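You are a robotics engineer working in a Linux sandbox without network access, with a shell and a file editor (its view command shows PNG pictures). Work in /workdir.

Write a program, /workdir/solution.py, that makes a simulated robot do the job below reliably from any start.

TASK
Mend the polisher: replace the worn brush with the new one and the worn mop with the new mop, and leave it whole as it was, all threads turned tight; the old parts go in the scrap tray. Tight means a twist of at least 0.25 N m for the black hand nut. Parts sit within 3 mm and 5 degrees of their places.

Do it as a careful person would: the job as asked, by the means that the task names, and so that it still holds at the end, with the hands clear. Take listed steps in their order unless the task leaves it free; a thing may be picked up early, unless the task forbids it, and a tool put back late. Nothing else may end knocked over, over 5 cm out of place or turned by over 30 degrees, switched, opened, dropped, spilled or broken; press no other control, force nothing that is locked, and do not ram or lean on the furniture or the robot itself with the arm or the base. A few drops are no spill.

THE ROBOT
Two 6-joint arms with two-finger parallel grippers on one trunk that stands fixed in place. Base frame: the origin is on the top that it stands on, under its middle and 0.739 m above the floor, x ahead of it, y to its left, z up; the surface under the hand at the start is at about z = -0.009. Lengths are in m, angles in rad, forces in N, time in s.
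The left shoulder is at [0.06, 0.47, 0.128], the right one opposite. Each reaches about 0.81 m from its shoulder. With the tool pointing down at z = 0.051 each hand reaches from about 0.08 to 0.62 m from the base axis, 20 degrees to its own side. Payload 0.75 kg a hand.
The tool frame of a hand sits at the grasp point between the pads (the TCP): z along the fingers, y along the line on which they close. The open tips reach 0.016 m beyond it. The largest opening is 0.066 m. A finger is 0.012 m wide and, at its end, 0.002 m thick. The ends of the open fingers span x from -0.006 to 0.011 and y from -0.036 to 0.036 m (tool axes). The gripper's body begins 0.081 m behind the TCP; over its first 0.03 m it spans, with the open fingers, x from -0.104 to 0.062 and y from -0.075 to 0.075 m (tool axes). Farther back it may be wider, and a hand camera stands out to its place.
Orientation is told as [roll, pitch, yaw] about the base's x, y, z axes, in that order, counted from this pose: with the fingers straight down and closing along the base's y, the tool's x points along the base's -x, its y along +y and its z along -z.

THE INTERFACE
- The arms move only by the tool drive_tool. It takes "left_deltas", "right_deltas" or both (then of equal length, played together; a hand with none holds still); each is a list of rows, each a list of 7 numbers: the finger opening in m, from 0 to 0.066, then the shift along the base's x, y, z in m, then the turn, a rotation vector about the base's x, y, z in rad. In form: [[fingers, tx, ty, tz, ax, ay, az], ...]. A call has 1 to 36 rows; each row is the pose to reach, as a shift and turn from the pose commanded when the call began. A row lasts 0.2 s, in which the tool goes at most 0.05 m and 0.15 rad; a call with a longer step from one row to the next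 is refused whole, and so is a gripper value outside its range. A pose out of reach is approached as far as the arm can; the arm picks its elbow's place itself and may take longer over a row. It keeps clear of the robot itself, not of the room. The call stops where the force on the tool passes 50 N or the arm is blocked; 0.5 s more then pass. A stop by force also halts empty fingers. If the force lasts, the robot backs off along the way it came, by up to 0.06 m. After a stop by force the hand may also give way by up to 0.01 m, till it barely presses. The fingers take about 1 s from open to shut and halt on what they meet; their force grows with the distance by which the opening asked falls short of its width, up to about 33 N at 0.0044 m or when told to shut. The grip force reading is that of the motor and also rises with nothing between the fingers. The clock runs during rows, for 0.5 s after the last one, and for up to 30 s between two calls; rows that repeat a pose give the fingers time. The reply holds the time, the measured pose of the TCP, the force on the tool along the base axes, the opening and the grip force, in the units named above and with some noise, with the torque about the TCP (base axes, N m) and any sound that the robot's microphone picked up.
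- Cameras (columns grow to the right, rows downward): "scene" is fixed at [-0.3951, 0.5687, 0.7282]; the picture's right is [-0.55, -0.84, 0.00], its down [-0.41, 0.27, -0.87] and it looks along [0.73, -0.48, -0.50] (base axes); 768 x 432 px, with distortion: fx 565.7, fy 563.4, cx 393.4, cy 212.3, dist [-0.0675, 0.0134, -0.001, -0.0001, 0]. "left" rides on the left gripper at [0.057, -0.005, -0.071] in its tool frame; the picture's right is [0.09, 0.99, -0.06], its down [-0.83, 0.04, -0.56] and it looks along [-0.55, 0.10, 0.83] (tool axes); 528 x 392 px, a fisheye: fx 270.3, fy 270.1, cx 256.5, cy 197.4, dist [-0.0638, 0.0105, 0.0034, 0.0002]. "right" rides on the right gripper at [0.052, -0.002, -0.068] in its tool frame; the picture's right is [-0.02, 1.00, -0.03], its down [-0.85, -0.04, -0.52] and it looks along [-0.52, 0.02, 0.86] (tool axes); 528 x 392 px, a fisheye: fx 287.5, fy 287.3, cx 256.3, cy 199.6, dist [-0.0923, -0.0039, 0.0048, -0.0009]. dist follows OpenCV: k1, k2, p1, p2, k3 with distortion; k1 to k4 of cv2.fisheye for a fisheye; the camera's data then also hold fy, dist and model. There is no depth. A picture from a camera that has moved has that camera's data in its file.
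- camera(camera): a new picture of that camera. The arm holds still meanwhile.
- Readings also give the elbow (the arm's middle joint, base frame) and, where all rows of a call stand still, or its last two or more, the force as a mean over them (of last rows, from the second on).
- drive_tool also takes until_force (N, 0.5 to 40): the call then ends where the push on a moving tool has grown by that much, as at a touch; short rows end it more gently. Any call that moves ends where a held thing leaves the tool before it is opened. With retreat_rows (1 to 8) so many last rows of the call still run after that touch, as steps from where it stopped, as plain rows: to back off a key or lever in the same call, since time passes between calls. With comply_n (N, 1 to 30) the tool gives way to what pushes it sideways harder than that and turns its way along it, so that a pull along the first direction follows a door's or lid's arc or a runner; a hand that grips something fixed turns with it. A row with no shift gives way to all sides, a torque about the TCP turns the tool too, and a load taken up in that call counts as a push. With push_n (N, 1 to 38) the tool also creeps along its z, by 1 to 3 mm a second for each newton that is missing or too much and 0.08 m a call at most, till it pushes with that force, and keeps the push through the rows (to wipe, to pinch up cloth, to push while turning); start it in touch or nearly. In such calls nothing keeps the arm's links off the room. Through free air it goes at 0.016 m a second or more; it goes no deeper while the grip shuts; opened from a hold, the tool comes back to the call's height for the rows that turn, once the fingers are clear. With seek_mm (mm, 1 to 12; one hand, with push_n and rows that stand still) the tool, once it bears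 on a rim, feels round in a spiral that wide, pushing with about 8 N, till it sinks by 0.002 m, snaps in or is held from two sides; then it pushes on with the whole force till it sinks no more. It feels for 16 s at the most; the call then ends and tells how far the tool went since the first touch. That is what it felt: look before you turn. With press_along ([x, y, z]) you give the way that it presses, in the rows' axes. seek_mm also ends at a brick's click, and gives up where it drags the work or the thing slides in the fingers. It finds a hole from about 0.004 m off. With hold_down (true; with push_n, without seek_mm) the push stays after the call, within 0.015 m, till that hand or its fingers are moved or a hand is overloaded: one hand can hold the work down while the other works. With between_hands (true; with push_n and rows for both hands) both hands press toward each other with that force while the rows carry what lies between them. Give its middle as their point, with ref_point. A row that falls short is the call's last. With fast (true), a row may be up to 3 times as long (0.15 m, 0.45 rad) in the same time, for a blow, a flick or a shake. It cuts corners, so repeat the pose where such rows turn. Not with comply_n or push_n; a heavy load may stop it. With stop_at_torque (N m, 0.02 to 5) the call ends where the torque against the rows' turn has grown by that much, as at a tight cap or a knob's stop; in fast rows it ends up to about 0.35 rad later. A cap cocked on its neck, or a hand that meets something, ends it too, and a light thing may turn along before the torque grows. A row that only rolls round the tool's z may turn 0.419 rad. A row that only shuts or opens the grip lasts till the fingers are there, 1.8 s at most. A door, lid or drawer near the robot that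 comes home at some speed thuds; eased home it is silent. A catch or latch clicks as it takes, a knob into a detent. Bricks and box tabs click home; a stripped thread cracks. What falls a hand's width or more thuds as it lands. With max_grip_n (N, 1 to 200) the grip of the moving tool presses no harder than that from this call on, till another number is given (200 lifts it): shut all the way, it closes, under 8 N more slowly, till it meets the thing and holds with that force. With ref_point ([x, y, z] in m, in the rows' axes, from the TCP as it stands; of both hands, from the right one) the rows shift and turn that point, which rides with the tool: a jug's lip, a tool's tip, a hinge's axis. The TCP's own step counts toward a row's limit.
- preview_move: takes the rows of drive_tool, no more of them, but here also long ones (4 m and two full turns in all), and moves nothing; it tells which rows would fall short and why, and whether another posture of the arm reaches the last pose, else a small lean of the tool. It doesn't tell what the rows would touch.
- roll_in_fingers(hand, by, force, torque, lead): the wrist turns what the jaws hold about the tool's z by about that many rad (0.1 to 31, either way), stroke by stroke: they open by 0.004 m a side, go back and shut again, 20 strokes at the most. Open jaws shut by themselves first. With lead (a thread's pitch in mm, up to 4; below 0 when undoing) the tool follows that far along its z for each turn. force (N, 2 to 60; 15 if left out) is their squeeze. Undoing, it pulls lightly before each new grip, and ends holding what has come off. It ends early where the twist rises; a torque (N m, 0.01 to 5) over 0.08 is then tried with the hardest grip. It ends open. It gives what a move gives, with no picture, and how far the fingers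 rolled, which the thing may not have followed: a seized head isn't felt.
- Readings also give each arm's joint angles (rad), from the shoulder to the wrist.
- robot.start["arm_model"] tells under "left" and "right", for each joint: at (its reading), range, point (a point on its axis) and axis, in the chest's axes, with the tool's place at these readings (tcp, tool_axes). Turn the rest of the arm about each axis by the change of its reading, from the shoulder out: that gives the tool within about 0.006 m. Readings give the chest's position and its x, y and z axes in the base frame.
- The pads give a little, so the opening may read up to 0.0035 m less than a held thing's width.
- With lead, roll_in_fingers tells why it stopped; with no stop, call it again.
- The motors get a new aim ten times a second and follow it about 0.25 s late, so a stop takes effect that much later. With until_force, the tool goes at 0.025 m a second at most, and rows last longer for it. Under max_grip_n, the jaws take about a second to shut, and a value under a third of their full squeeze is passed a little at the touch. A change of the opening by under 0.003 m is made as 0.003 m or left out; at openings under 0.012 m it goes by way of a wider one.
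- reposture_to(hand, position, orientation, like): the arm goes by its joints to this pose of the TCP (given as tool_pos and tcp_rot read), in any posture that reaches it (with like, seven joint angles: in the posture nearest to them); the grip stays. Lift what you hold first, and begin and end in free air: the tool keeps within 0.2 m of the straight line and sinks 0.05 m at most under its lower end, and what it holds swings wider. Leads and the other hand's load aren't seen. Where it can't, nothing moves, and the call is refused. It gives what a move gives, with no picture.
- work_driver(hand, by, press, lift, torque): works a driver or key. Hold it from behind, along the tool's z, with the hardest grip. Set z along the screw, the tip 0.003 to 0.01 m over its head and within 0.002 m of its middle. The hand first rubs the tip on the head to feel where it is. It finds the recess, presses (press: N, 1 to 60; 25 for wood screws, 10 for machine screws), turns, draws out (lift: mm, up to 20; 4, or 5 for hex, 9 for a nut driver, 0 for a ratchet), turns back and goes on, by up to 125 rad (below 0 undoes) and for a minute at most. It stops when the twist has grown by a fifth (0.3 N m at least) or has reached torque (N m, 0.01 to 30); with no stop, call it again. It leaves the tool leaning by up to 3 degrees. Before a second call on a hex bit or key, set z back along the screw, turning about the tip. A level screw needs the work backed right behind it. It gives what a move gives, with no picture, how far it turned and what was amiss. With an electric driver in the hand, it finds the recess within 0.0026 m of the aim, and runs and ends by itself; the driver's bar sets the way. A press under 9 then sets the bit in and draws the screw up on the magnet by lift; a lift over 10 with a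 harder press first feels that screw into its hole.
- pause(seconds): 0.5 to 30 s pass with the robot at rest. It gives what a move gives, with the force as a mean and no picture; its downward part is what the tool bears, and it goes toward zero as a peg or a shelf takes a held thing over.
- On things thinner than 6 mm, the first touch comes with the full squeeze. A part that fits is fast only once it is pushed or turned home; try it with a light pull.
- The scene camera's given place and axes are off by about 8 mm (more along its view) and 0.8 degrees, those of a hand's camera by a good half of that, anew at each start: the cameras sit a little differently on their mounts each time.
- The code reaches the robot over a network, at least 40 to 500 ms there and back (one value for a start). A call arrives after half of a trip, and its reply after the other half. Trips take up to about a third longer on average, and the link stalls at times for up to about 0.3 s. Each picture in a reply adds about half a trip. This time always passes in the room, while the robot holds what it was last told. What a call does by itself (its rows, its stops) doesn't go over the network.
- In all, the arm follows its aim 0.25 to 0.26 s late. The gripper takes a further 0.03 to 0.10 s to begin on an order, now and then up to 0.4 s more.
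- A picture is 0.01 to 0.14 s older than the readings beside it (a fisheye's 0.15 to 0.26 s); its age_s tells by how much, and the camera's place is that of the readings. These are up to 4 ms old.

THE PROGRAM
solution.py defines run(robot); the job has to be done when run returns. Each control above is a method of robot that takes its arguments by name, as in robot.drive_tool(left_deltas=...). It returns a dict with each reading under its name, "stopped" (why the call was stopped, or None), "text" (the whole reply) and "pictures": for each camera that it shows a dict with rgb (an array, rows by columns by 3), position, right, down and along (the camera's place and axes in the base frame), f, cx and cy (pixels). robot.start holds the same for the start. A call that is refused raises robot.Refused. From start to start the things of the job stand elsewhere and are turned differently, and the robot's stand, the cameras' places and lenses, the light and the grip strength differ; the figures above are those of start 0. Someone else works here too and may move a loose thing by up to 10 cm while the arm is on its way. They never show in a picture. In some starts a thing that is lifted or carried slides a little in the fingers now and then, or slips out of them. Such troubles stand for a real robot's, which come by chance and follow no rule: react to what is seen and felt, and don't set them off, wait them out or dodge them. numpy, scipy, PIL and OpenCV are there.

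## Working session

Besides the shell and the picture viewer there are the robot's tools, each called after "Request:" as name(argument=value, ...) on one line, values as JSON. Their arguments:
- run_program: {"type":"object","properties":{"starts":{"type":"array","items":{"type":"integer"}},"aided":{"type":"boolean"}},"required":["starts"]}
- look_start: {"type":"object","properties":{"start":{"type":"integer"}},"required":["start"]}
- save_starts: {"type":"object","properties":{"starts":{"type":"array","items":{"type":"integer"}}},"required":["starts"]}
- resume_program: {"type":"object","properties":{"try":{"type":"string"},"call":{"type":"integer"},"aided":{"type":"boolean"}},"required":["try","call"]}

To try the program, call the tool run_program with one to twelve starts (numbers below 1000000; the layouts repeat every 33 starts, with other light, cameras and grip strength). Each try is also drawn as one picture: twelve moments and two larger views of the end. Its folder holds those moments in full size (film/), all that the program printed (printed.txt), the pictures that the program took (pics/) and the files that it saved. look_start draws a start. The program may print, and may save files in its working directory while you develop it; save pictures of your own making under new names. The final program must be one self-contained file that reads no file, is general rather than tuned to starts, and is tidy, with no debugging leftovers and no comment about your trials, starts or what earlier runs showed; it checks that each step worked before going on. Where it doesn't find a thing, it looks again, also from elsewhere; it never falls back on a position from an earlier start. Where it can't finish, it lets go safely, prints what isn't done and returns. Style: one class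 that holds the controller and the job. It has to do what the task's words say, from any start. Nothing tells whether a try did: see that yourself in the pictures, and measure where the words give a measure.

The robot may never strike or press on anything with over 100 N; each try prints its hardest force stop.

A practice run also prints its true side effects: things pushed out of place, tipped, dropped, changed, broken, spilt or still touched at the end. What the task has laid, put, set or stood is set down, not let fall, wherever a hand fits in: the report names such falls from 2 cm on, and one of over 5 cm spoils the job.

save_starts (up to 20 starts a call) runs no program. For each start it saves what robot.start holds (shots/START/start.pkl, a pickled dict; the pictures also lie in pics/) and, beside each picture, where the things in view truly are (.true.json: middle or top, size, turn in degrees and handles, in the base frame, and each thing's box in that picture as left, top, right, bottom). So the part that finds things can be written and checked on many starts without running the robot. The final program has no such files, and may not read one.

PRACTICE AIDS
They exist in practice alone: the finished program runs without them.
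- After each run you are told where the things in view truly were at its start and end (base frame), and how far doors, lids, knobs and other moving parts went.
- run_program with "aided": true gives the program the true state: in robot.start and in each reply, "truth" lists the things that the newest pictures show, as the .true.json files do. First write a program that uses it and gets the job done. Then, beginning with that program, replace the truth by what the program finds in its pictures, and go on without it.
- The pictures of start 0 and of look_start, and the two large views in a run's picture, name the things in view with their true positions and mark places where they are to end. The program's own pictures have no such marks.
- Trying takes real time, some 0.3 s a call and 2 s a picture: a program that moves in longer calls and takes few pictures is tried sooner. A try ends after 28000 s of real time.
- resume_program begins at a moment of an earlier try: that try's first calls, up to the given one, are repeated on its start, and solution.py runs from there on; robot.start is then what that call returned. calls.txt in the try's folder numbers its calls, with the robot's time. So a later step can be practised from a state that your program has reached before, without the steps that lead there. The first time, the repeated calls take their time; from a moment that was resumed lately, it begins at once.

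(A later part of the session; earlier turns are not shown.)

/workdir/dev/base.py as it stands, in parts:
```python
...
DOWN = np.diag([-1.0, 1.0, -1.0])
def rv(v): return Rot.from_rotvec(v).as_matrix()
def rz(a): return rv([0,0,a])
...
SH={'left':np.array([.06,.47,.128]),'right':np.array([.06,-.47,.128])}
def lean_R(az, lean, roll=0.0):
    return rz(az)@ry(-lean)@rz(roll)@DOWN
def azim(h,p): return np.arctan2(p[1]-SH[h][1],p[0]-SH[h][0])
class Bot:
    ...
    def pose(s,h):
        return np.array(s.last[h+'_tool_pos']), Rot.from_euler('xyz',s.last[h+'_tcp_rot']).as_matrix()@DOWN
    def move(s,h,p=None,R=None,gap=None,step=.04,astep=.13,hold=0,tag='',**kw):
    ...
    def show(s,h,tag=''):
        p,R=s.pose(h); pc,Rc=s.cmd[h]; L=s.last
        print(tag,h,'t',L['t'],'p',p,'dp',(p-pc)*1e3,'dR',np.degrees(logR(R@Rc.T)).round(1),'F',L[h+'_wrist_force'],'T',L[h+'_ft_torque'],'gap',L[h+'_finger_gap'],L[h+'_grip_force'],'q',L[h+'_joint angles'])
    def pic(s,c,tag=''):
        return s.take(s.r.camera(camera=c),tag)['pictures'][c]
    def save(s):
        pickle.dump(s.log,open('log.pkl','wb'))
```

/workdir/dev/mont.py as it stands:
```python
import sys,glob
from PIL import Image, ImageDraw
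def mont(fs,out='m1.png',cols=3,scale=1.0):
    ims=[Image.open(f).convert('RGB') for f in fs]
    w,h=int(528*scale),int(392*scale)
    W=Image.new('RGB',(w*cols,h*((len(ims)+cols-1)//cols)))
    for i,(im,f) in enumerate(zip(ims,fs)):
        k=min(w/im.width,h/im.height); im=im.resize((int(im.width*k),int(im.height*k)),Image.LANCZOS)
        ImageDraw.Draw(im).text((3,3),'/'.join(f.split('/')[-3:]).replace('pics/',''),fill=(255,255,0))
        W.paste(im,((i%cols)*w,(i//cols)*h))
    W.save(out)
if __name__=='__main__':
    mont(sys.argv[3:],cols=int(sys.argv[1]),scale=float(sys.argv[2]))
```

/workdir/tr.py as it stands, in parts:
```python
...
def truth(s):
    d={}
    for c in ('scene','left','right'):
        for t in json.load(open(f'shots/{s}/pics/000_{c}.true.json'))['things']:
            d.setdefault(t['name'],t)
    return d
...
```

View /workdir/m1.png

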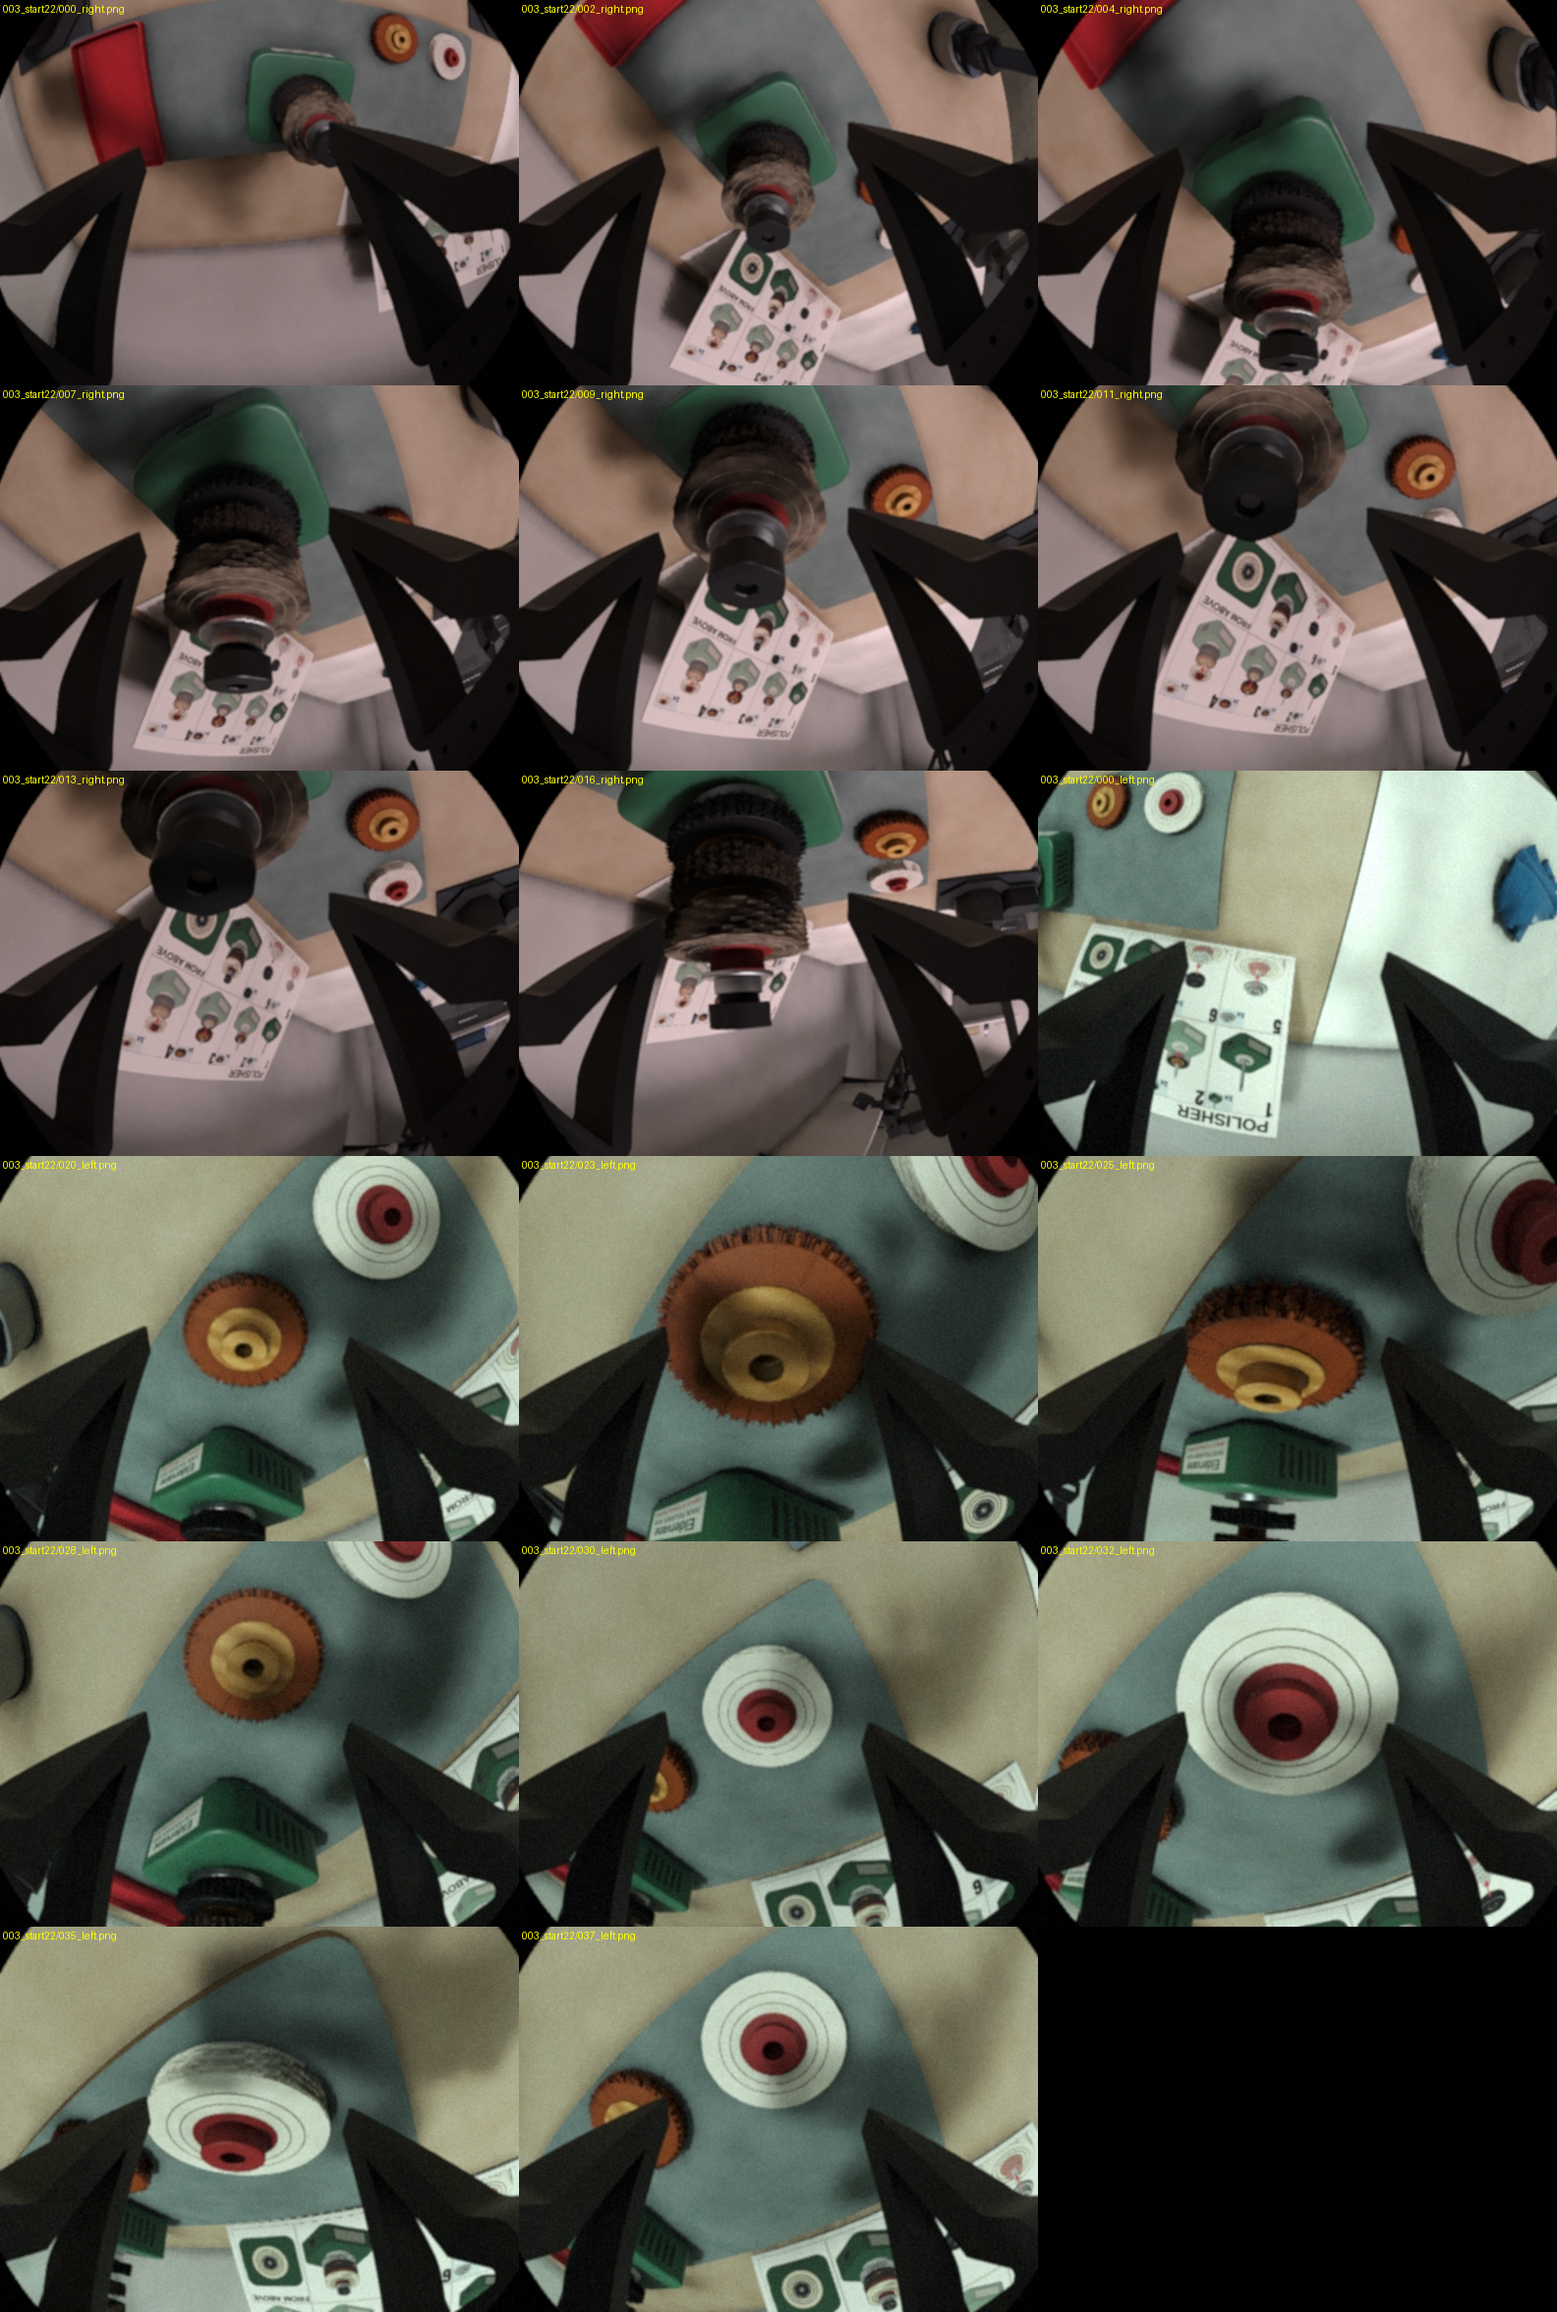

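```bash
cd /workdir; cat > dev/geo.py <<'E'
import numpy as np, pickle, cv2, sys, json, itertools
sys.path.insert(0,'/workdir/dev')
from base import *
from scipy.optimize import least_squares
def camRT(c):
    R=np.array([c['right'],c['down'],c['along']]).T
    U,_,V=np.linalg.svd(R); return U@V,np.array(c['position'],float)
def projc(c,X):
    X=np.atleast_2d(X); k=c['dist']
    if c['model']=='fisheye':
        r=np.hypot(X[:,0],X[:,1])+1e-12; th=np.arctan2(r,X[:,2]); t2=th*th
        d=th*(1+t2*(k[0]+t2*(k[1]+t2*(k[2]+t2*k[3]))))
        return np.c_[c['cx']+c['f']*d*X[:,0]/r,c['cy']+c['fy']*d*X[:,1]/r]
    x,y=X[:,0]/X[:,2],X[:,1]/X[:,2]; r2=x*x+y*y; g=1+r2*(k[0]+r2*(k[1]+r2*k[4]))
    return np.c_[c['cx']+c['f']*(x*g+2*k[2]*x*y+k[3]*(r2+2*x*x)),c['cy']+c['fy']*(y*g+k[2]*(r2+2*y*y)+2*k[3]*x*y)]
def rays(c,uv):
    uv=np.atleast_2d(uv).astype(float); k=c['dist']
    x=(uv[:,0]-c['cx'])/c['f']; y=(uv[:,1]-c['cy'])/c['fy']; d=np.hypot(x,y)+1e-12; th=d.copy()
    for _ in range(12):
        t2=th*th; th=d/(1+t2*(k[0]+t2*(k[1]+t2*(k[2]+t2*k[3]))))
    return np.c_[np.sin(th)*x/d,np.sin(th)*y/d,np.cos(th)]
def proj(c,P,RT=None):
    R,t=RT or camRT(c); return projc(c,(np.atleast_2d(P)-t)@R)
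def corners(t):
    s=np.array(t['size'])/2
    return np.array(t['centre'])+(np.array(list(itertools.product([-1,1],repeat=3)))*s)@rz(np.radians(t['yaw'])).T
def boxpose(c,things,verbose=False):
    R0,t0=camRT(c); H,W=c['rgb'].shape[:2]
    T=[t for t in things if 'box' in t and t.get('tilt',0)==0 and 'board' not in t['name'] and 'leaflet' not in t['name']]
    def res(x):
        o=[]
        for t in T:
            uv=proj(c,corners(t),(rv(x[:3])@R0,t0+x[3:])); b=np.r_[uv.min(0),uv.max(0)]; B=np.array(t['box'])
            ok=(B>1)&(B<np.array([W,H,W,H])-2)
            o.append((b-B)*ok)
        return np.concatenate(o+[x[:3]*2,x[3:]*20])
    r=least_squares(res,np.zeros(6),loss='soft_l1',f_scale=.7)
    if verbose: print([t['name'] for t in T]); print(res(np.zeros(6))[:-6].round(1)); print(r.fun[:-6].round(1))
    return rv(r.x[:3])@R0,t0+r.x[3:],r
E
cat > /tmp/a.py <<'E'
import sys; sys.path.insert(0,'dev')
from geo import *
L=pickle.load(open('runs/003_start22/log.pkl','rb'))
first=True
for tag,r,cmd in L[1:]:
    if 't' in r: last=r
    for h,c in r['pictures'].items():
        if h=='scene': continue
        R,t,o=boxpose(c,r['truth'],first); first=False
        R0,t0=camRT(c); p=np.array(last[h+'_tool_pos']); Rt=Rot.from_euler('xyz',last[h+'_tcp_rot']).as_matrix()@DOWN
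        ptrue=t+R@R0.T@(p-t0)
        print(h,'rot(tool)',np.degrees(Rt.T@o.x[:3]).round(1),'dcam(tool)',(Rt.T@o.x[3:]*1e3).round(1),'dtcp(tool)',(Rt.T@(ptrue-p)*1e3).round(1),'rms',np.sqrt(np.mean(o.fun**2)).round(2),'mount',Rt.T@(t0-p), c['age_s'])
E
python3 /tmp/a.py
```

```text
[]
[]
[]
right rot(tool) [0. 0. 0.] dcam(tool) [0. 0. 0.] dtcp(tool) [-0. -0.  0.] rms 0.0 mount [ 0.0441  0.0102 -0.0679] 0.171
right rot(tool) [0. 0. 0.] dcam(tool) [0. 0. 0.] dtcp(tool) [ 0. -0. -0.] rms 0.0 mount [ 0.0445  0.0103 -0.0674] 0.175
right rot(tool) [0. 0. 0.] dcam(tool) [0. 0. 0.] dtcp(tool) [-0. -0.  0.] rms 0.0 mount [ 0.0438  0.0101 -0.0676] 0.192
right rot(tool) [0. 0. 0.] dcam(tool) [0. 0. 0.] dtcp(tool) [-0.  0. -0.] rms 0.0 mount [ 0.0436  0.0101 -0.0685] 0.196
right rot(tool) [0. 0. 0.] dcam(tool) [0. 0. 0.] dtcp(tool) [-0.  0.  0.] rms 0.0 mount [ 0.0435  0.0104 -0.0682] 0.2
right rot(tool) [0. 0. 0.] dcam(tool) [0. 0. 0.] dtcp(tool) [ 0. -0.  0.] rms 0.0 mount [ 0.0438  0.0095 -0.0675] 0.174
right rot(tool) [0. 0. 0.] dcam(tool) [0. 0. 0.] dtcp(tool) [ 0. -0.  0.] rms 0.0 mount [ 0.0455  0.0098 -0.0678] 0.191
left rot(tool) [0. 0. 0.] dcam(tool) [0. 0. 0.] dtcp(tool) [ 0.  0. -0.] rms 0.0 mount [ 0.0527 -0.0055 -0.0652] 0.197
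left rot(tool) [0. 0. 0.] dcam(tool) [0. 0. 0.] dtcp(tool) [-0.  0.  0.] rms 0.0 mount [ 0.0522 -0.0053 -0.0664] 0.214
left rot(tool) [0. 0. 0.] dcam(tool) [0. 0. 0.] dtcp(tool) [-0.  0. -0.] rms 0.0 mount [ 0.0535 -0.0055 -0.0664] 0.207
left rot(tool) [0. 0. 0.] dcam(tool) [0. 0. 0.] dtcp(tool) [ 0. -0. -0.] rms 0.0 mount [ 0.0528 -0.0055 -0.0671] 0.221
left rot(tool) [0. 0. 0.] dcam(tool) [0. 0. 0.] dtcp(tool) [ 0. -0. -0.] rms 0.0 mount [ 0.0536 -0.0051 -0.0662] 0.204
left rot(tool) [0. 0. 0.] dcam(tool) [0. 0. 0.] dtcp(tool) [-0.  0.  0.] rms 0.0 mount [ 0.0528 -0.0053 -0.0657] 0.198
left rot(tool) [0. 0. 0.] dcam(tool) [0. 0. 0.] dtcp(tool) [-0. -0.  0.] rms 0.0 mount [ 0.0537 -0.0054 -0.0664] 0.225
left rot(tool) [0. 0. 0.] dcam(tool) [0. 0. 0.] dtcp(tool) [-0. -0.  0.] rms 0.0 mount [ 0.0527 -0.0055 -0.0668] 0.218
```

```bash
cd /workdir; cat > /tmp/b.py <<'E'
import sys; sys.path.insert(0,'dev')
from geo import *
L=pickle.load(open('runs/003_start22/log.pkl','rb'))
print(L[2][1]['truth'][:3], L[2][1]['taken']); print(L[1][1]['truth'][:2], len(L[1][1]['truth']), list(L[1][1].keys()))
for s in (22,8,6,29):
  d=pickle.load(open(f'shots/{s}/start.pkl','rb'))
  for h in ('left','right'):
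    c=d['pictures'][h]; th=json.load(open(f'shots/{s}/pics/000_{h}.true.json'))['things']
    R,t,o=boxpose(c,th,s==22)
    R0,t0=camRT(c); p=np.array(d[h+'_tool_pos']); Rt=Rot.from_euler('xyz',d[h+'_tcp_rot']).as_matrix()@DOWN
    ptrue=t+R@R0.T@(p-t0)
    print(s,h,'rot(tool)',np.degrees(Rt.T@o.x[:3]).round(1),'dcam(tool)',(Rt.T@o.x[3:]*1e3).round(1),'dtcp(tool)',(Rt.T@(ptrue-p)*1e3).round(1),'rms',np.sqrt(np.mean(o.fun**2)).round(2),'mount',Rt.T@(t0-p), c['age_s'])
E
python3 /tmp/b.py
```

```text
[{'name': 'black disc brush', 'centre': [0.337, -0.038, 0.101], 'size': [0.097, 0.097, 0.034], 'yaw': -99.0, 'tilt': 0, 'foot_top_z': [0.084, 0.118]}, {'name': 'new brush', 'centre': [0.236, 0.143, 0.019], 'size': [0.097, 0.097, 0.034], 'yaw': -165.0, 'tilt': 0, 'foot_top_z': [0.002, 0.036]}, {'name': 'new mop', 'centre': [0.252, 0.279, 0.017], 'size': [0.095, 0.095, 0.03], 'yaw': 114.0, 'tilt': 0, 'foot_top_z': [0.002, 0.032]}] 
[{'name': 'black disc brush', 'centre': [0.337, -0.038, 0.101], 'size': [0.097, 0.097, 0.034], 'yaw': -99.0, 'tilt': 0, 'foot_top_z': [0.084, 0.118]}, {'name': 'new brush', 'centre': [0.236, 0.143, 0.019], 'size': [0.097, 0.097, 0.034], 'yaw': -165.0, 'tilt': 0, 'foot_top_z': [0.002, 0.036]}] 12 ['stopped', 'text', 't', 'left_tool_pos', 'left_tcp_rot', 'left_wrist_force', 'left_ft_torque', 'left_finger_gap', 'left_grip_force', 'left_joint angles', 'left_elbow', 'right_tool_pos', 'right_tcp_rot', 'right_wrist_force', 'right_ft_torque', 'right_finger_gap', 'right_grip_force', 'right_joint angles', 'right_elbow', "right joints allow a turn about the tool's z of", 'chest position', 'chest axes', 'truth', 'pictures']
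['black disc brush', 'new brush', 'new mop', 'worn brush', 'worn mop', 'shoe polisher']
[ -0.   25.1 -13.5   9.8  -6.8   0.  -19.1   6.  -13.   -0.   -9.1   6.5  -0.   23.4  -0.   14.7  -0.   11.4  -0.   19.4  -0.   40.2 -25.2  41.6]
[  0.    0.2   1.3 -18.9   0.5  -0.   -6.6 -13.   -0.4   0.    1.8   0.7  -0.    4.1   0.   -8.6  -0.   -2.    0.    0.   -0.    5.3 -13.8  20. ]
22 left rot(tool) [  0.2 -25.5 -12.2] dcam(tool) [219.9 -40.3  39.6] dtcp(tool) [198.8 -26.8  10.9] rms 6.61 mount [ 0.0528 -0.0053 -0.0667] 0.219
['black disc brush', 'new brush', 'new mop', 'steel flange', 'black hand nut', 'worn brush', 'worn mop', 'shoe polisher', 'scrap tray']
[ 6.8 11.5 19.2 29.7  8.1 20.2  4.2 13.3 10.8 20.   1.  12.7  8.1 12.6 23.  22.5  7.  10.  27.5 11.2  5.8 11.2 29.4 44.4  6.5 12.3 19.7 19.4  8.4 12.8 60.2
 65.7 31.1 19.1 -7.4 11.5]
[  0.6  -0.5   3.6   9.1  -1.7   0.5  -2.1  -6.3   5.3  -1.   -0.6  -8.5  -9.    0.2   0.    4.6 -11.8  -2.7   2.1  -6.2  -3.1  -0.2  10.5  24.4  -4.8   2.2
  -2.7  -0.6   3.2   0.   35.2  43.8  36.3  15.7  -0.1  -6. ]
22 right rot(tool) [ 3.6 -6.3  3.8] dcam(tool) [ 30.1  39.2 -22.2] dtcp(tool) [ 23.9  32.  -28.3] rms 12.01 mount [ 0.0437  0.0103 -0.0675] 0.172
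8 left rot(tool) [ 8.6 -1.1 -0.4] dcam(tool) [16.8 32.4 -1.3] dtcp(tool) [15.6 22.9 -1.7] rms 10.72 mount [ 0.0494 -0.0084 -0.0661] 0.211
8 right rot(tool) [-17.5 -12.9  -4. ] dcam(tool) [  9.2 -48.2 167.3] dtcp(tool) [ -4.5 -25.4 153.2] rms 9.86 mount [ 0.05    0.0075 -0.0681] 0.197
6 left rot(tool) [4.1 0.7 0.2] dcam(tool) [ 21.2  47.5 -27.2] dtcp(tool) [ 22.   42.6 -26.8] rms 11.17 mount [ 0.0475 -0.0008 -0.0662] 0.159
6 right rot(tool) [-1.4 -1.5 -2.4] dcam(tool) [ 20.8  -1.4 -20.9] dtcp(tool) [ 19.2   2.2 -22.3] rms 11.24 mount [ 0.0459 -0.0028 -0.0689] 0.193
29 left rot(tool) [ -1.3 -16.3   3. ] dcam(tool) [133.1  -4.4  13. ] dtcp(tool) [116.1  -5.9  -2.5] rms 11.16 mount [ 0.0448 -0.009  -0.0658] 0.21
29 right rot(tool) [-2.9 -7.9 -0. ] dcam(tool) [ 58.7 -19.  -10.2] dtcp(tool) [ 50.1 -15.7 -17.3] rms 11.18 mount [ 0.0458 -0.0027 -0.0666] 0.222
```

```bash
cd /workdir; cat > dev/e2.py <<'E'
def run(robot):
    b=Bot(robot); rng=np.random.default_rng(1)
    try:
        h='left'; n='new brush'
        P=np.array(b.truth[n]['centre']); top=b.truth[n]['foot_top_z'][1]; az=azim(h,P)
        b.move(h,[P[0],P[1]+.05,.3],lean_R(az,0))
        b.move(h,[P[0],P[1],top+.04],lean_R(az,0),hold=2); b.show(h); b.pic(h)
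        P=np.array(b.truth[n]['centre'])
        T=np.array([P[0],P[1],top+.022])
        for i in range(3):
            b.move(h,b.cmd[h][0]+(T-b.pose(h)[0]),hold=1); b.show(h)
        b.pic(h)
        for i in range(9):
            b.move(h,b.cmd[h][0]+[0,0,-.003],hold=1); b.show(h)
        b.pic(h)
        b.move(h,b.cmd[h][0]+[0,0,.006],hold=1); b.show(h)
        b.move(h,gap=0,hold=1); b.show(h); b.pic(h)
        b.move(h,b.cmd[h][0]+[0,0,.1],hold=1); b.show(h); b.pic(h); print(b.truth[n])
        for i in range(60):
            a=rng.uniform(-.5,.9); r=rng.uniform(.22,.33 if a<.3 else .45); z=rng.uniform(.12,.33)
            p=SH[h]*[1,1,0]+[r*np.cos(a),r*np.sin(a),z]
            R=rz(a)@rv([rng.uniform(-.4,.4),0,0])@lean_R(0,rng.uniform(-.1,.7),rng.uniform(-1.2,1.2))
            b.move(h,p,R,hold=2,tag='cal')
            for k in range(2):
                b.move(h,p+rng.normal(size=3)*.012,R,hold=2,tag='cal')
        print(b.truth[n]); b.show(h); b.pic(h); print(b.truth[n])
    finally:
        b.save()
E
cat dev/base.py dev/e2.py > solution.py
```

```text
(no output)
```

Request:
run_program(starts=[22,5,8], aided=true)

```text
start 22: the program ran to its end; ended at 363 s after 203 calls; force stops 0; side effects: bp brown was dropped, not set down; picture: runs/004_start22/film.png
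truly, at the start (base frame, m): black disc brush middle [0.337, -0.038, 0.101], turned -99.0 degrees; new brush middle [0.236, 0.143, 0.019], turned -165.0 degrees; new mop middle [0.252, 0.279, 0.017], turned 114.0 degrees; steel flange middle [0.337, -0.038, 0.189], turned -99.0 degrees; black hand nut middle [0.337, -0.038, 0.204], turned -99.0 degrees; worn brush middle [0.337, -0.038, 0.136], turned -99.0 degrees; worn mop middle [0.337, -0.038, 0.168], turned -99.0 degrees; scrap top [0.302, -0.333, 0.006], turned 88.0 degrees; shoe polisher middle [0.337, -0.038, 0.106], turned -99.0 degrees; polisher work board middle [0.315, -0.029, -0.002], turned -92.0 degrees; scrap tray middle [0.302, -0.333, 0.016], turned 88.0 degrees; polisher leaflet middle [0.585, 0.279, 0.126], turned -94.0 degrees
truly, at the end (base frame, m): black disc brush middle [0.337, -0.038, 0.101], turned -99.0 degrees; new brush middle [0.297, 0.38, 0.017], turned -138.0 degrees; new mop middle [0.252, 0.279, 0.017], turned 114.0 degrees; steel flange middle [0.337, -0.038, 0.189], turned -99.0 degrees; black hand nut middle [0.337, -0.038, 0.204], turned -99.0 degrees; worn brush middle [0.337, -0.038, 0.136], turned -99.0 degrees; worn mop middle [0.337, -0.038, 0.168], turned -99.0 degrees; scrap top [0.303, -0.333, 0.006], turned 88.0 degrees; polisher leaflet middle [0.585, 0.279, 0.126], turned -94.0 degrees; shoe polisher middle [0.337, -0.038, 0.106], turned -99.0 degrees; polisher work board middle [0.315, -0.029, -0.002], turned -92.0 degrees; scrap tray middle [0.303, -0.333, 0.016], turned 88.0 degrees
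.1  2.4] dR [-0.4 -0.2  0. ] F [0.6, -1.0, 4.4] T [0.24, 0.2, 0.06] gap 0.0661 0.1 q [1.08, 0.199, 0.0, 1.936, 0.0, 1.002, 0.003]
 left t 13.2 p [0.2349 0.1419 0.047 ] dp [-2.1  0.5  1.7] dR [-0.4 -0.2  0. ] F [0.5, -0.9, 3.6] T [0.2, 0.23, 0.01] gap 0.0661 0.2 q [1.08, 0.204, 0.0, 1.943, 0.0, 0.99, 0.003]
 left t 14.3 p [0.2355 0.1414 0.0443] dp [-1.5  0.   2. ] dR [-0.4 -0.2  0. ] F [0.0, -1.1, 4.7] T [0.21, 0.2, 0.07] gap 0.0661 0.2 q [1.08, 0.209, 0.0, 1.944, 0.0, 0.981, 0.003]
 left t 15.4 p [0.2349 0.1423 0.0412] dp [-2.1  0.9  1.9] dR [-0.4 -0.2  0. ] F [0.4, -1.1, 5.2] T [0.2, 0.19, 0.05] gap 0.0661 0.1 q [1.08, 0.213, 0.0, 1.951, 0.0, 0.97, 0.003]
 left t 16.5 p [0.235  0.1422 0.041 ] dp [-2.   0.8  4.7] dR [-0.4 -0.2  0.2] F [-0.1, 0.2, 9.8] T [0.34, 0.1, 0.1] gap 0.0657 0.0 q [1.08, 0.213, 0.0, 1.951, 0.0, 0.969, 0.007]
 left t 17.6 p [0.2352 0.142  0.0409] dp [-1.8  0.6  7.6] dR [-0.4 -0.4  0.7] F [-2.0, 1.2, 17.5] T [0.68, -0.14, 0.26] gap 0.0657 0.1 q [1.08, 0.213, 0.0, 1.953, -0.002, 0.967, 0.016]
 left t 18.7 p [0.2352 0.1416 0.0408] dp [-1.8  0.2 10.5] dR [-0.7 -0.6  1.1] F [-3.2, 3.0, 27.4] T [0.95, -0.31, 0.31] gap 0.0657 0.1 q [1.082, 0.211, 0.0, 1.957, -0.003, 0.96, 0.026]
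 left t 20.1 p [0.2353 0.1415 0.0408] dp [-1.7  0.1  4.5] dR [-0.7 -0.6  1.2] F [-2.8, 2.8, 13.4] T [0.18, -0.49, 0.23] gap 0.0657 0.0 q [1.082, 0.211, 0.0, 1.955, -0.005, 0.96, 0.028]
 left t 21.9 p [0.2364 0.142  0.0407] dp [-0.6  0.6  4.4] dR [-0.8 -0.5  0.3] F [-1.0, 2.2, 9.5] T [0.27, 0.11, 0.13] gap 0.0293 33.3 q [1.079, 0.213, 0.0, 1.955, -0.002, 0.96, 0.007]
 left t 23.7 p [0.2352 0.1464 0.123 ] dp [ -1.8   5.  -13.3] dR [ 1.3  0.5 -0.1] F [0.0, 0.2, -7.3] T [-0.24, -0.16, 0.01] gap 0.0293 32.9 q [1.075, 0.101, 0.0, 1.803, -0.003, 1.264, -0.003]
{'name': 'new brush', 'centre': [0.234, 0.149, 0.102], 'size': [0.097, 0.097, 0.034], 'yaw': -169.0, 'tilt': 2, 'foot_top_z': [0.082, 0.121]}
STOP stopped in row 3 (left hand): the held thing left the tool; the commanded pose is now the measured one
{'name': 'new brush', 'centre': [0.297, 0.38, 0.017], 'size': [0.097, 0.097, 0.034], 'yaw': -138.0, 'tilt': 8, 'foot_top_z': [-0.01, 0.043]}
 left t 362.5 p [0.3246 0.4425 0.1611] dp [-0.3678  1.2654  4.2256] dR [ 0.5 -0.2  0. ] F [-0.1, 1.8, 5.6] T [-0.17, 0.18, -0.14] gap 0.0 23.5 q [-0.222, -0.618, 0.0, 2.494, 0.611, 0.838, 0.361]
{'name': 'new brush', 'centre': [0.297, 0.38, 0.017], 'size': [0.097, 0.097, 0.034], 'yaw': -138.0, 'tilt': 8, 'foot_top_z': [-0.01, 0.043]}

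start 5: the program ran to its end; ended at 347 s after 203 calls; force stops 0; side effects: bp brown is still touched; picture: runs/004_start5/film.png
truly, at the start (base frame, m): black disc brush middle [0.379, -0.05, 0.098], turned -101.0 degrees; new brush middle [0.356, 0.173, 0.021], turned 70.0 degrees; new mop middle [0.188, 0.229, 0.014], turned 71.0 degrees; steel flange middle [0.379, -0.05, 0.18], turned -101.0 degrees; black hand nut middle [0.379, -0.05, 0.195], turned -101.0 degrees; worn brush middle [0.379, -0.05, 0.13], turned -101.0 degrees; worn mop middle [0.379, -0.05, 0.16], turned -101.0 degrees; scrap top [0.374, -0.36, 0.009], turned 95.0 degrees; shoe polisher middle [0.379, -0.05, 0.102], turned -101.0 degrees; polisher work board middle [0.368, -0.039, 0.001], turned -85.0 degrees; scrap tray middle [0.374, -0.36, 0.018], turned 95.0 degrees
truly, at the end (base frame, m): black disc brush middle [0.379, -0.05, 0.098], turned -101.0 degrees; new brush middle [0.328, 0.431, 0.139], turned 168.0 degrees; new mop middle [0.188, 0.229, 0.014], turned 71.0 degrees; steel flange middle [0.379, -0.05, 0.18], turned -101.0 degrees; black hand nut middle [0.379, -0.05, 0.195], turned -101.0 degrees; worn brush middle [0.379, -0.05, 0.13], turned -101.0 degrees; worn mop middle [0.379, -0.05, 0.16], turned -101.0 degrees; scrap top [0.374, -0.36, 0.009], turned 95.0 degrees; polisher leaflet middle [0.599, 0.256, 0.129], turned -85.0 degrees; shoe polisher middle [0.379, -0.05, 0.102], turned -101.0 degrees; polisher work board middle [0.368, -0.039, 0.001], turned -85.0 degrees; scrap tray middle [0.374, -0.36, 0.018], turned 95.0 degrees
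325, 0.0, 1.724, -0.002, 1.087, -0.002]
 left t 11.0 p [0.356  0.1733 0.0513] dp [-0.8  2.1  0.9] dR [-0.  -0.2 -0.2] F [1.5, -2.6, 3.3] T [0.24, 0.11, -0.05] gap 0.066 0.1 q [0.789, 0.332, 0.0, 1.73, -0.002, 1.077, -0.002]
 left t 12.1 p [0.3563 0.1724 0.0487] dp [-0.5  1.2  1.3] dR [-0.1 -0.3 -0.2] F [0.7, -1.0, 4.3] T [0.21, 0.14, -0.05] gap 0.066 0.1 q [0.789, 0.337, 0.0, 1.731, -0.002, 1.068, -0.002]
 left t 13.1 p [0.3561 0.1728 0.0456] dp [-0.7  1.6  1.2] dR [-0.1 -0.3 -0.2] F [0.7, -1.0, 4.4] T [0.22, 0.12, -0.06] gap 0.066 0.0 q [0.789, 0.34, 0.0, 1.737, -0.002, 1.059, -0.002]
 left t 14.1 p [0.3561 0.1729 0.0445] dp [-0.7  1.7  3.1] dR [-0.2 -0.4 -0.3] F [2.3, -0.6, 10.2] T [0.11, 0.36, -0.1] gap 0.066 0.1 q [0.789, 0.342, 0.0, 1.74, -0.002, 1.056, -0.005]
 left t 15.1 p [0.3561 0.1726 0.0445] dp [-0.7  1.4  6.1] dR [-0.3 -0.4 -0.7] F [1.2, 0.1, 15.5] T [0.04, 0.61, -0.26] gap 0.0657 0.1 q [0.789, 0.34, 0.0, 1.74, -0.002, 1.052, -0.01]
 left t 16.2 p [0.3562 0.1724 0.0445] dp [-0.6  1.2  9.1] dR [-0.4 -0.6 -1. ] F [-1.5, 2.6, 20.3] T [0.03, 0.75, -0.29] gap 0.0657 0.0 q [0.789, 0.339, 0.0, 1.744, -0.002, 1.047, -0.017]
 left t 17.2 p [0.3566 0.172  0.0443] dp [-0.2  0.8 11.9] dR [-0.7 -0.6 -1.4] F [-2.6, 4.6, 25.8] T [-0.04, 0.94, -0.4] gap 0.0657 0.0 q [0.789, 0.339, 0.0, 1.744, 0.0, 1.044, -0.024]
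 left t 18.4 p [0.3567 0.172  0.0444] dp [-0.1  0.8  6. ] dR [-0.7 -0.6 -1.5] F [-1.5, 2.9, 14.8] T [-0.29, 0.31, -0.26] gap 0.0657 0.0 q [0.789, 0.339, 0.0, 1.745, 0.0, 1.044, -0.026]
 left t 20.1 p [0.356  0.1703 0.044 ] dp [-0.8 -0.9  5.6] dR [-0.9 -0.7  0.2] F [-2.5, 3.6, 9.3] T [-0.17, -0.09, -0.08] gap 0.027 33.1 q [0.791, 0.34, 0.0, 1.745, 0.002, 1.038, 0.005]
 left t 21.7 p [0.353  0.1739 0.1252] dp [ -3.8   2.7 -13.2] dR [1.2 1.3 0.2] F [-0.1, -1.9, -6.1] T [-0.16, -0.21, 0.01] gap 0.027 33.6 q [0.791, 0.255, 0.0, 1.581, 0.002, 1.339, 0.005]
{'name': 'new brush', 'centre': [0.352, 0.176, 0.103], 'size': [0.09, 0.09, 0.032], 'yaw': 69.0, 'tilt': 3, 'foot_top_z': [0.084, 0.122]}
{'name': 'new brush', 'centre': [0.328, 0.431, 0.139], 'size': [0.09, 0.09, 0.032], 'yaw': 168.0, 'tilt': 37, 'foot_top_z': [0.093, 0.185]}
 left t 347.2 p [0.3225 0.4413 0.1592] dp [-2.4678  0.0654  2.3256] dR [ 0.5 -0.   0.5] F [0.0, 2.5, 3.1] T [-0.2, 0.19, -0.07] gap 0.027 33.0 q [-0.213, -0.627, 0.0, 2.503, 0.604, 0.829, 0.38]
{'name': 'new brush', 'centre': [0.328, 0.431, 0.139], 'size': [0.09, 0.09, 0.032], 'yaw': 168.0, 'tilt': 37, 'foot_top_z': [0.093, 0.185]}

start 8: the program ran to its end; ended at 350 s after 203 calls; force stops 0; side effects: bp brown is still touched; picture: runs/004_start8/film.png
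truly, at the start (base frame, m): black disc brush middle [0.336, -0.002, 0.094], turned -88.0 degrees; new brush middle [0.298, 0.193, 0.018], turned -83.0 degrees; new mop middle [0.233, 0.454, 0.007], turned 10.0 degrees; steel flange middle [0.336, -0.002, 0.176], turned -88.0 degrees; black hand nut middle [0.336, -0.003, 0.19], turned -88.0 degrees; worn brush middle [0.336, -0.002, 0.126], turned -88.0 degrees; worn mop middle [0.336, -0.002, 0.156], turned -88.0 degrees; scrap top [0.329, -0.297, 0.006], turned 92.0 degrees; scrap tray middle [0.329, -0.297, 0.015], turned 92.0 degrees; shoe polisher middle [0.336, -0.003, 0.098], turned -88.0 degrees; polisher work board middle [0.326, -0.003, -0.003], turned -88.0 degrees; polisher leaflet middle [0.581, 0.325, 0.125], turned -87.0 degrees
truly, at the end (base frame, m): black disc brush middle [0.336, -0.003, 0.094], turned -88.0 degrees; new brush middle [0.342, 0.437, 0.147], turned 42.0 degrees; new mop middle [0.233, 0.454, 0.007], turned 10.0 degrees; steel flange middle [0.336, -0.003, 0.176], turned -88.0 degrees; black hand nut middle [0.336, -0.003, 0.19], turned -88.0 degrees; worn brush middle [0.336, -0.003, 0.126], turned -88.0 degrees; worn mop middle [0.336, -0.003, 0.156], turned -88.0 degrees; scrap top [0.329, -0.298, 0.006], turned 92.0 degrees; polisher leaflet middle [0.581, 0.325, 0.125], turned -87.0 degrees; scrap tray middle [0.329, -0.298, 0.015], turned 92.0 degrees
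.066 0.1 q [0.855, 0.182, 0.0, 1.96, 0.012, 0.995, -0.014]
 left t 11.0 p [0.2981 0.1927 0.0494] dp [-1.5  2.6  4.6] dR [-0.6  0.2 -0.1] F [1.4, -1.4, 4.5] T [0.25, 0.1, -0.05] gap 0.066 0.1 q [0.855, 0.182, 0.0, 1.965, 0.012, 0.991, -0.014]
 left t 12.0 p [0.2981 0.1928 0.0461] dp [-1.5  2.7  4.3] dR [-0.6  0.2 -0.1] F [1.5, -0.2, 3.8] T [0.2, 0.08, -0.09] gap 0.066 0.2 q [0.855, 0.188, 0.0, 1.969, 0.012, 0.981, -0.014]
 left t 13.1 p [0.298  0.1924 0.0429] dp [-1.6  2.3  4.1] dR [-0.7  0.2 -0.1] F [0.9, -0.4, 3.7] T [0.23, 0.1, -0.06] gap 0.066 0.1 q [0.857, 0.194, 0.0, 1.972, 0.012, 0.97, -0.014]
 left t 14.1 p [0.2984 0.1922 0.0399] dp [-1.2  2.1  4.1] dR [-0.6  0.2  0.1] F [0.6, -1.3, 4.9] T [0.22, 0.1, -0.03] gap 0.066 0.1 q [0.857, 0.201, 0.0, 1.976, 0.012, 0.962, -0.014]
 left t 15.2 p [0.2985 0.1921 0.0398] dp [-1.1  2.   7. ] dR [-0.7  0.2  0.3] F [0.0, 1.2, 14.3] T [0.43, 0.0, 0.16] gap 0.066 0.0 q [0.855, 0.201, 0.0, 1.976, 0.012, 0.96, -0.007]
 left t 16.2 p [0.2986 0.1921 0.0398] dp [-1.  2. 10.] dR [-0.8  0.1  0.4] F [-0.7, 0.8, 17.6] T [0.59, -0.09, 0.22] gap 0.0659 0.1 q [0.855, 0.199, 0.0, 1.979, 0.012, 0.955, -0.005]
 left t 17.3 p [0.2988 0.192  0.0399] dp [-0.8  1.9 13.1] dR [-1.  -0.1  0.8] F [-3.0, 3.2, 25.1] T [0.83, -0.16, 0.29] gap 0.0659 0.0 q [0.855, 0.197, 0.0, 1.981, 0.012, 0.951, 0.002]
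 left t 18.6 p [0.2988 0.1919 0.0398] dp [-0.8  1.8  7. ] dR [-1.  -0.1  0.7] F [-2.4, 1.5, 11.0] T [0.15, -0.44, 0.14] gap 0.0659 0.0 q [0.855, 0.197, 0.0, 1.981, 0.012, 0.951, 0.0]
 left t 20.0 p [0.3004 0.1936 0.0387] dp [0.8 3.5 5.9] dR [-0.8 -0.1 -0. ] F [0.3, 1.7, 6.7] T [-0.01, 0.12, 0.02] gap 0.029 33.0 q [0.85, 0.201, 0.0, 1.981, 0.012, 0.949, -0.017]
 left t 21.7 p [0.2966 0.1933 0.1258] dp [-3.   3.2 -7. ] dR [ 0.8  1.5 -0.2] F [0.9, -1.3, -6.2] T [-0.09, -0.21, -0.04] gap 0.0289 33.1 q [0.857, 0.087, 0.0, 1.81, 0.012, 1.272, -0.01]
{'name': 'new brush', 'centre': [0.287, 0.187, 0.105], 'size': [0.09, 0.09, 0.032], 'yaw': -84.0, 'tilt': 2, 'foot_top_z': [0.087, 0.123]}
{'name': 'new brush', 'centre': [0.342, 0.437, 0.147], 'size': [0.09, 0.09, 0.032], 'yaw': 42.0, 'tilt': 43, 'foot_top_z': [0.093, 0.2]}
 left t 349.4 p [0.3248 0.444  0.1607] dp [-0.1678  2.7654  3.8256] dR [-0.1 -0.6  0.4] F [-0.4, 1.5, 4.2] T [-0.16, 0.22, -0.09] gap 0.0266 32.5 q [-0.241, -0.618, 0.0, 2.499, 0.637, 0.838, 0.337]
{'name': 'new brush', 'centre': [0.342, 0.437, 0.147], 'size': [0.09, 0.09, 0.032], 'yaw': 42.0, 'tilt': 43, 'foot_top_z': [0.093, 0.2]}
```

```bash
cd /workdir; cat > /tmp/c.py <<'E'
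import sys; sys.path.insert(0,'dev')
from geo import *
for s in (22,5,8):
    L=pickle.load(open(f'runs/004_start{s}/log.pkl','rb')); h='left'
    print('start',s); g0=None;k=0
    for tag,r,cmd in L:
        if tag!='cal': continue
        k+=1
        t=[t for t in r['truth'] if t['name']=='new brush'][0]
        p=np.array(r[h+'_tool_pos']); Rt=Rot.from_euler('xyz',r[h+'_tcp_rot']).as_matrix()@DOWN
        g=r[h+'_finger_gap']
        if g0 is None or abs(g-g0)>.00025 or k%25==0: print(k,r['t'],g,r[h+'_grip_force'],(Rt.T@(t['centre']-p)*1e3).round(1),t['tilt'],np.degrees(np.arccos(-Rt[2,2])).round(1)); g0=g
        if g<.005: break
E
python3 /tmp/c.py; python3 dev/mont.py 3 1 $(for s in 22 5 8; do ls runs/004_start$s/pics/*left.png | tail -4 | head -3; done)
```

```text
start 22
1 27.3 0.0289 33.0 [ 2.4 -2.8 27.3] 19 21.6
25 75.0 0.0289 32.9 [ 1.8 -1.1 29.7] 24 26.4
50 124.9 0.0289 33.4 [-1.5 -3.4 28.7] 5 1.6
65 155.5 0.0 23.7 [ 10.8  17.3 112.8] 8 19.7
start 5
1 24.9 0.027 33.0 [ 0.7  3.3 18.3] 22 22.0
25 70.8 0.027 33.0 [-0.4  1.6 19.5] 26 25.9
50 119.0 0.027 32.6 [ 5.4  2.9 21.8] 2 1.5
75 163.8 0.027 33.4 [ 1.3  3.8 19.6] 38 37.9
100 206.1 0.027 32.9 [ 1.7  1.4 20.3] 11 9.8
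125 251.0 0.027 33.2 [ 1.5  1.1 18.4] 29 28.3
150 296.1 0.027 32.9 [ 9.3  4.3 20.4] 14 16.8
175 339.8 0.027 33.3 [ 3.3  5.2 24.2] 19 20.7
start 8
1 24.7 0.0289 33.1 [ 6.1 -5.1 23.6] 21 21.0
4 29.1 0.0283 33.2 [ 2.7 -3.8 21.1] 4 2.9
7 36.2 0.0278 33.2 [-2.9 -4.9 17.9] 15 9.9
25 71.0 0.0278 33.2 [ 4.3 -8.6 18. ] 24 25.5
28 78.0 0.0269 32.2 [-8.3 -1.7 16.3] 24 20.7
50 119.5 0.0269 33.0 [-2.7 -6.3 21.4] 3 2.1
75 164.7 0.0268 32.9 [  0.5 -10.9  20.2] 36 37.5
100 207.3 0.0268 33.2 [ 8.9 -5.9 26.1] 7 9.6
125 252.4 0.0266 33.0 [ 2.2  7.1 31.6] 30 27.8
150 297.6 0.0266 33.0 [-2.4  4.7 25.4] 22 16.9
175 341.6 0.0266 33.6 [ 1.5 -5.3 27.5] 22 21.3
```

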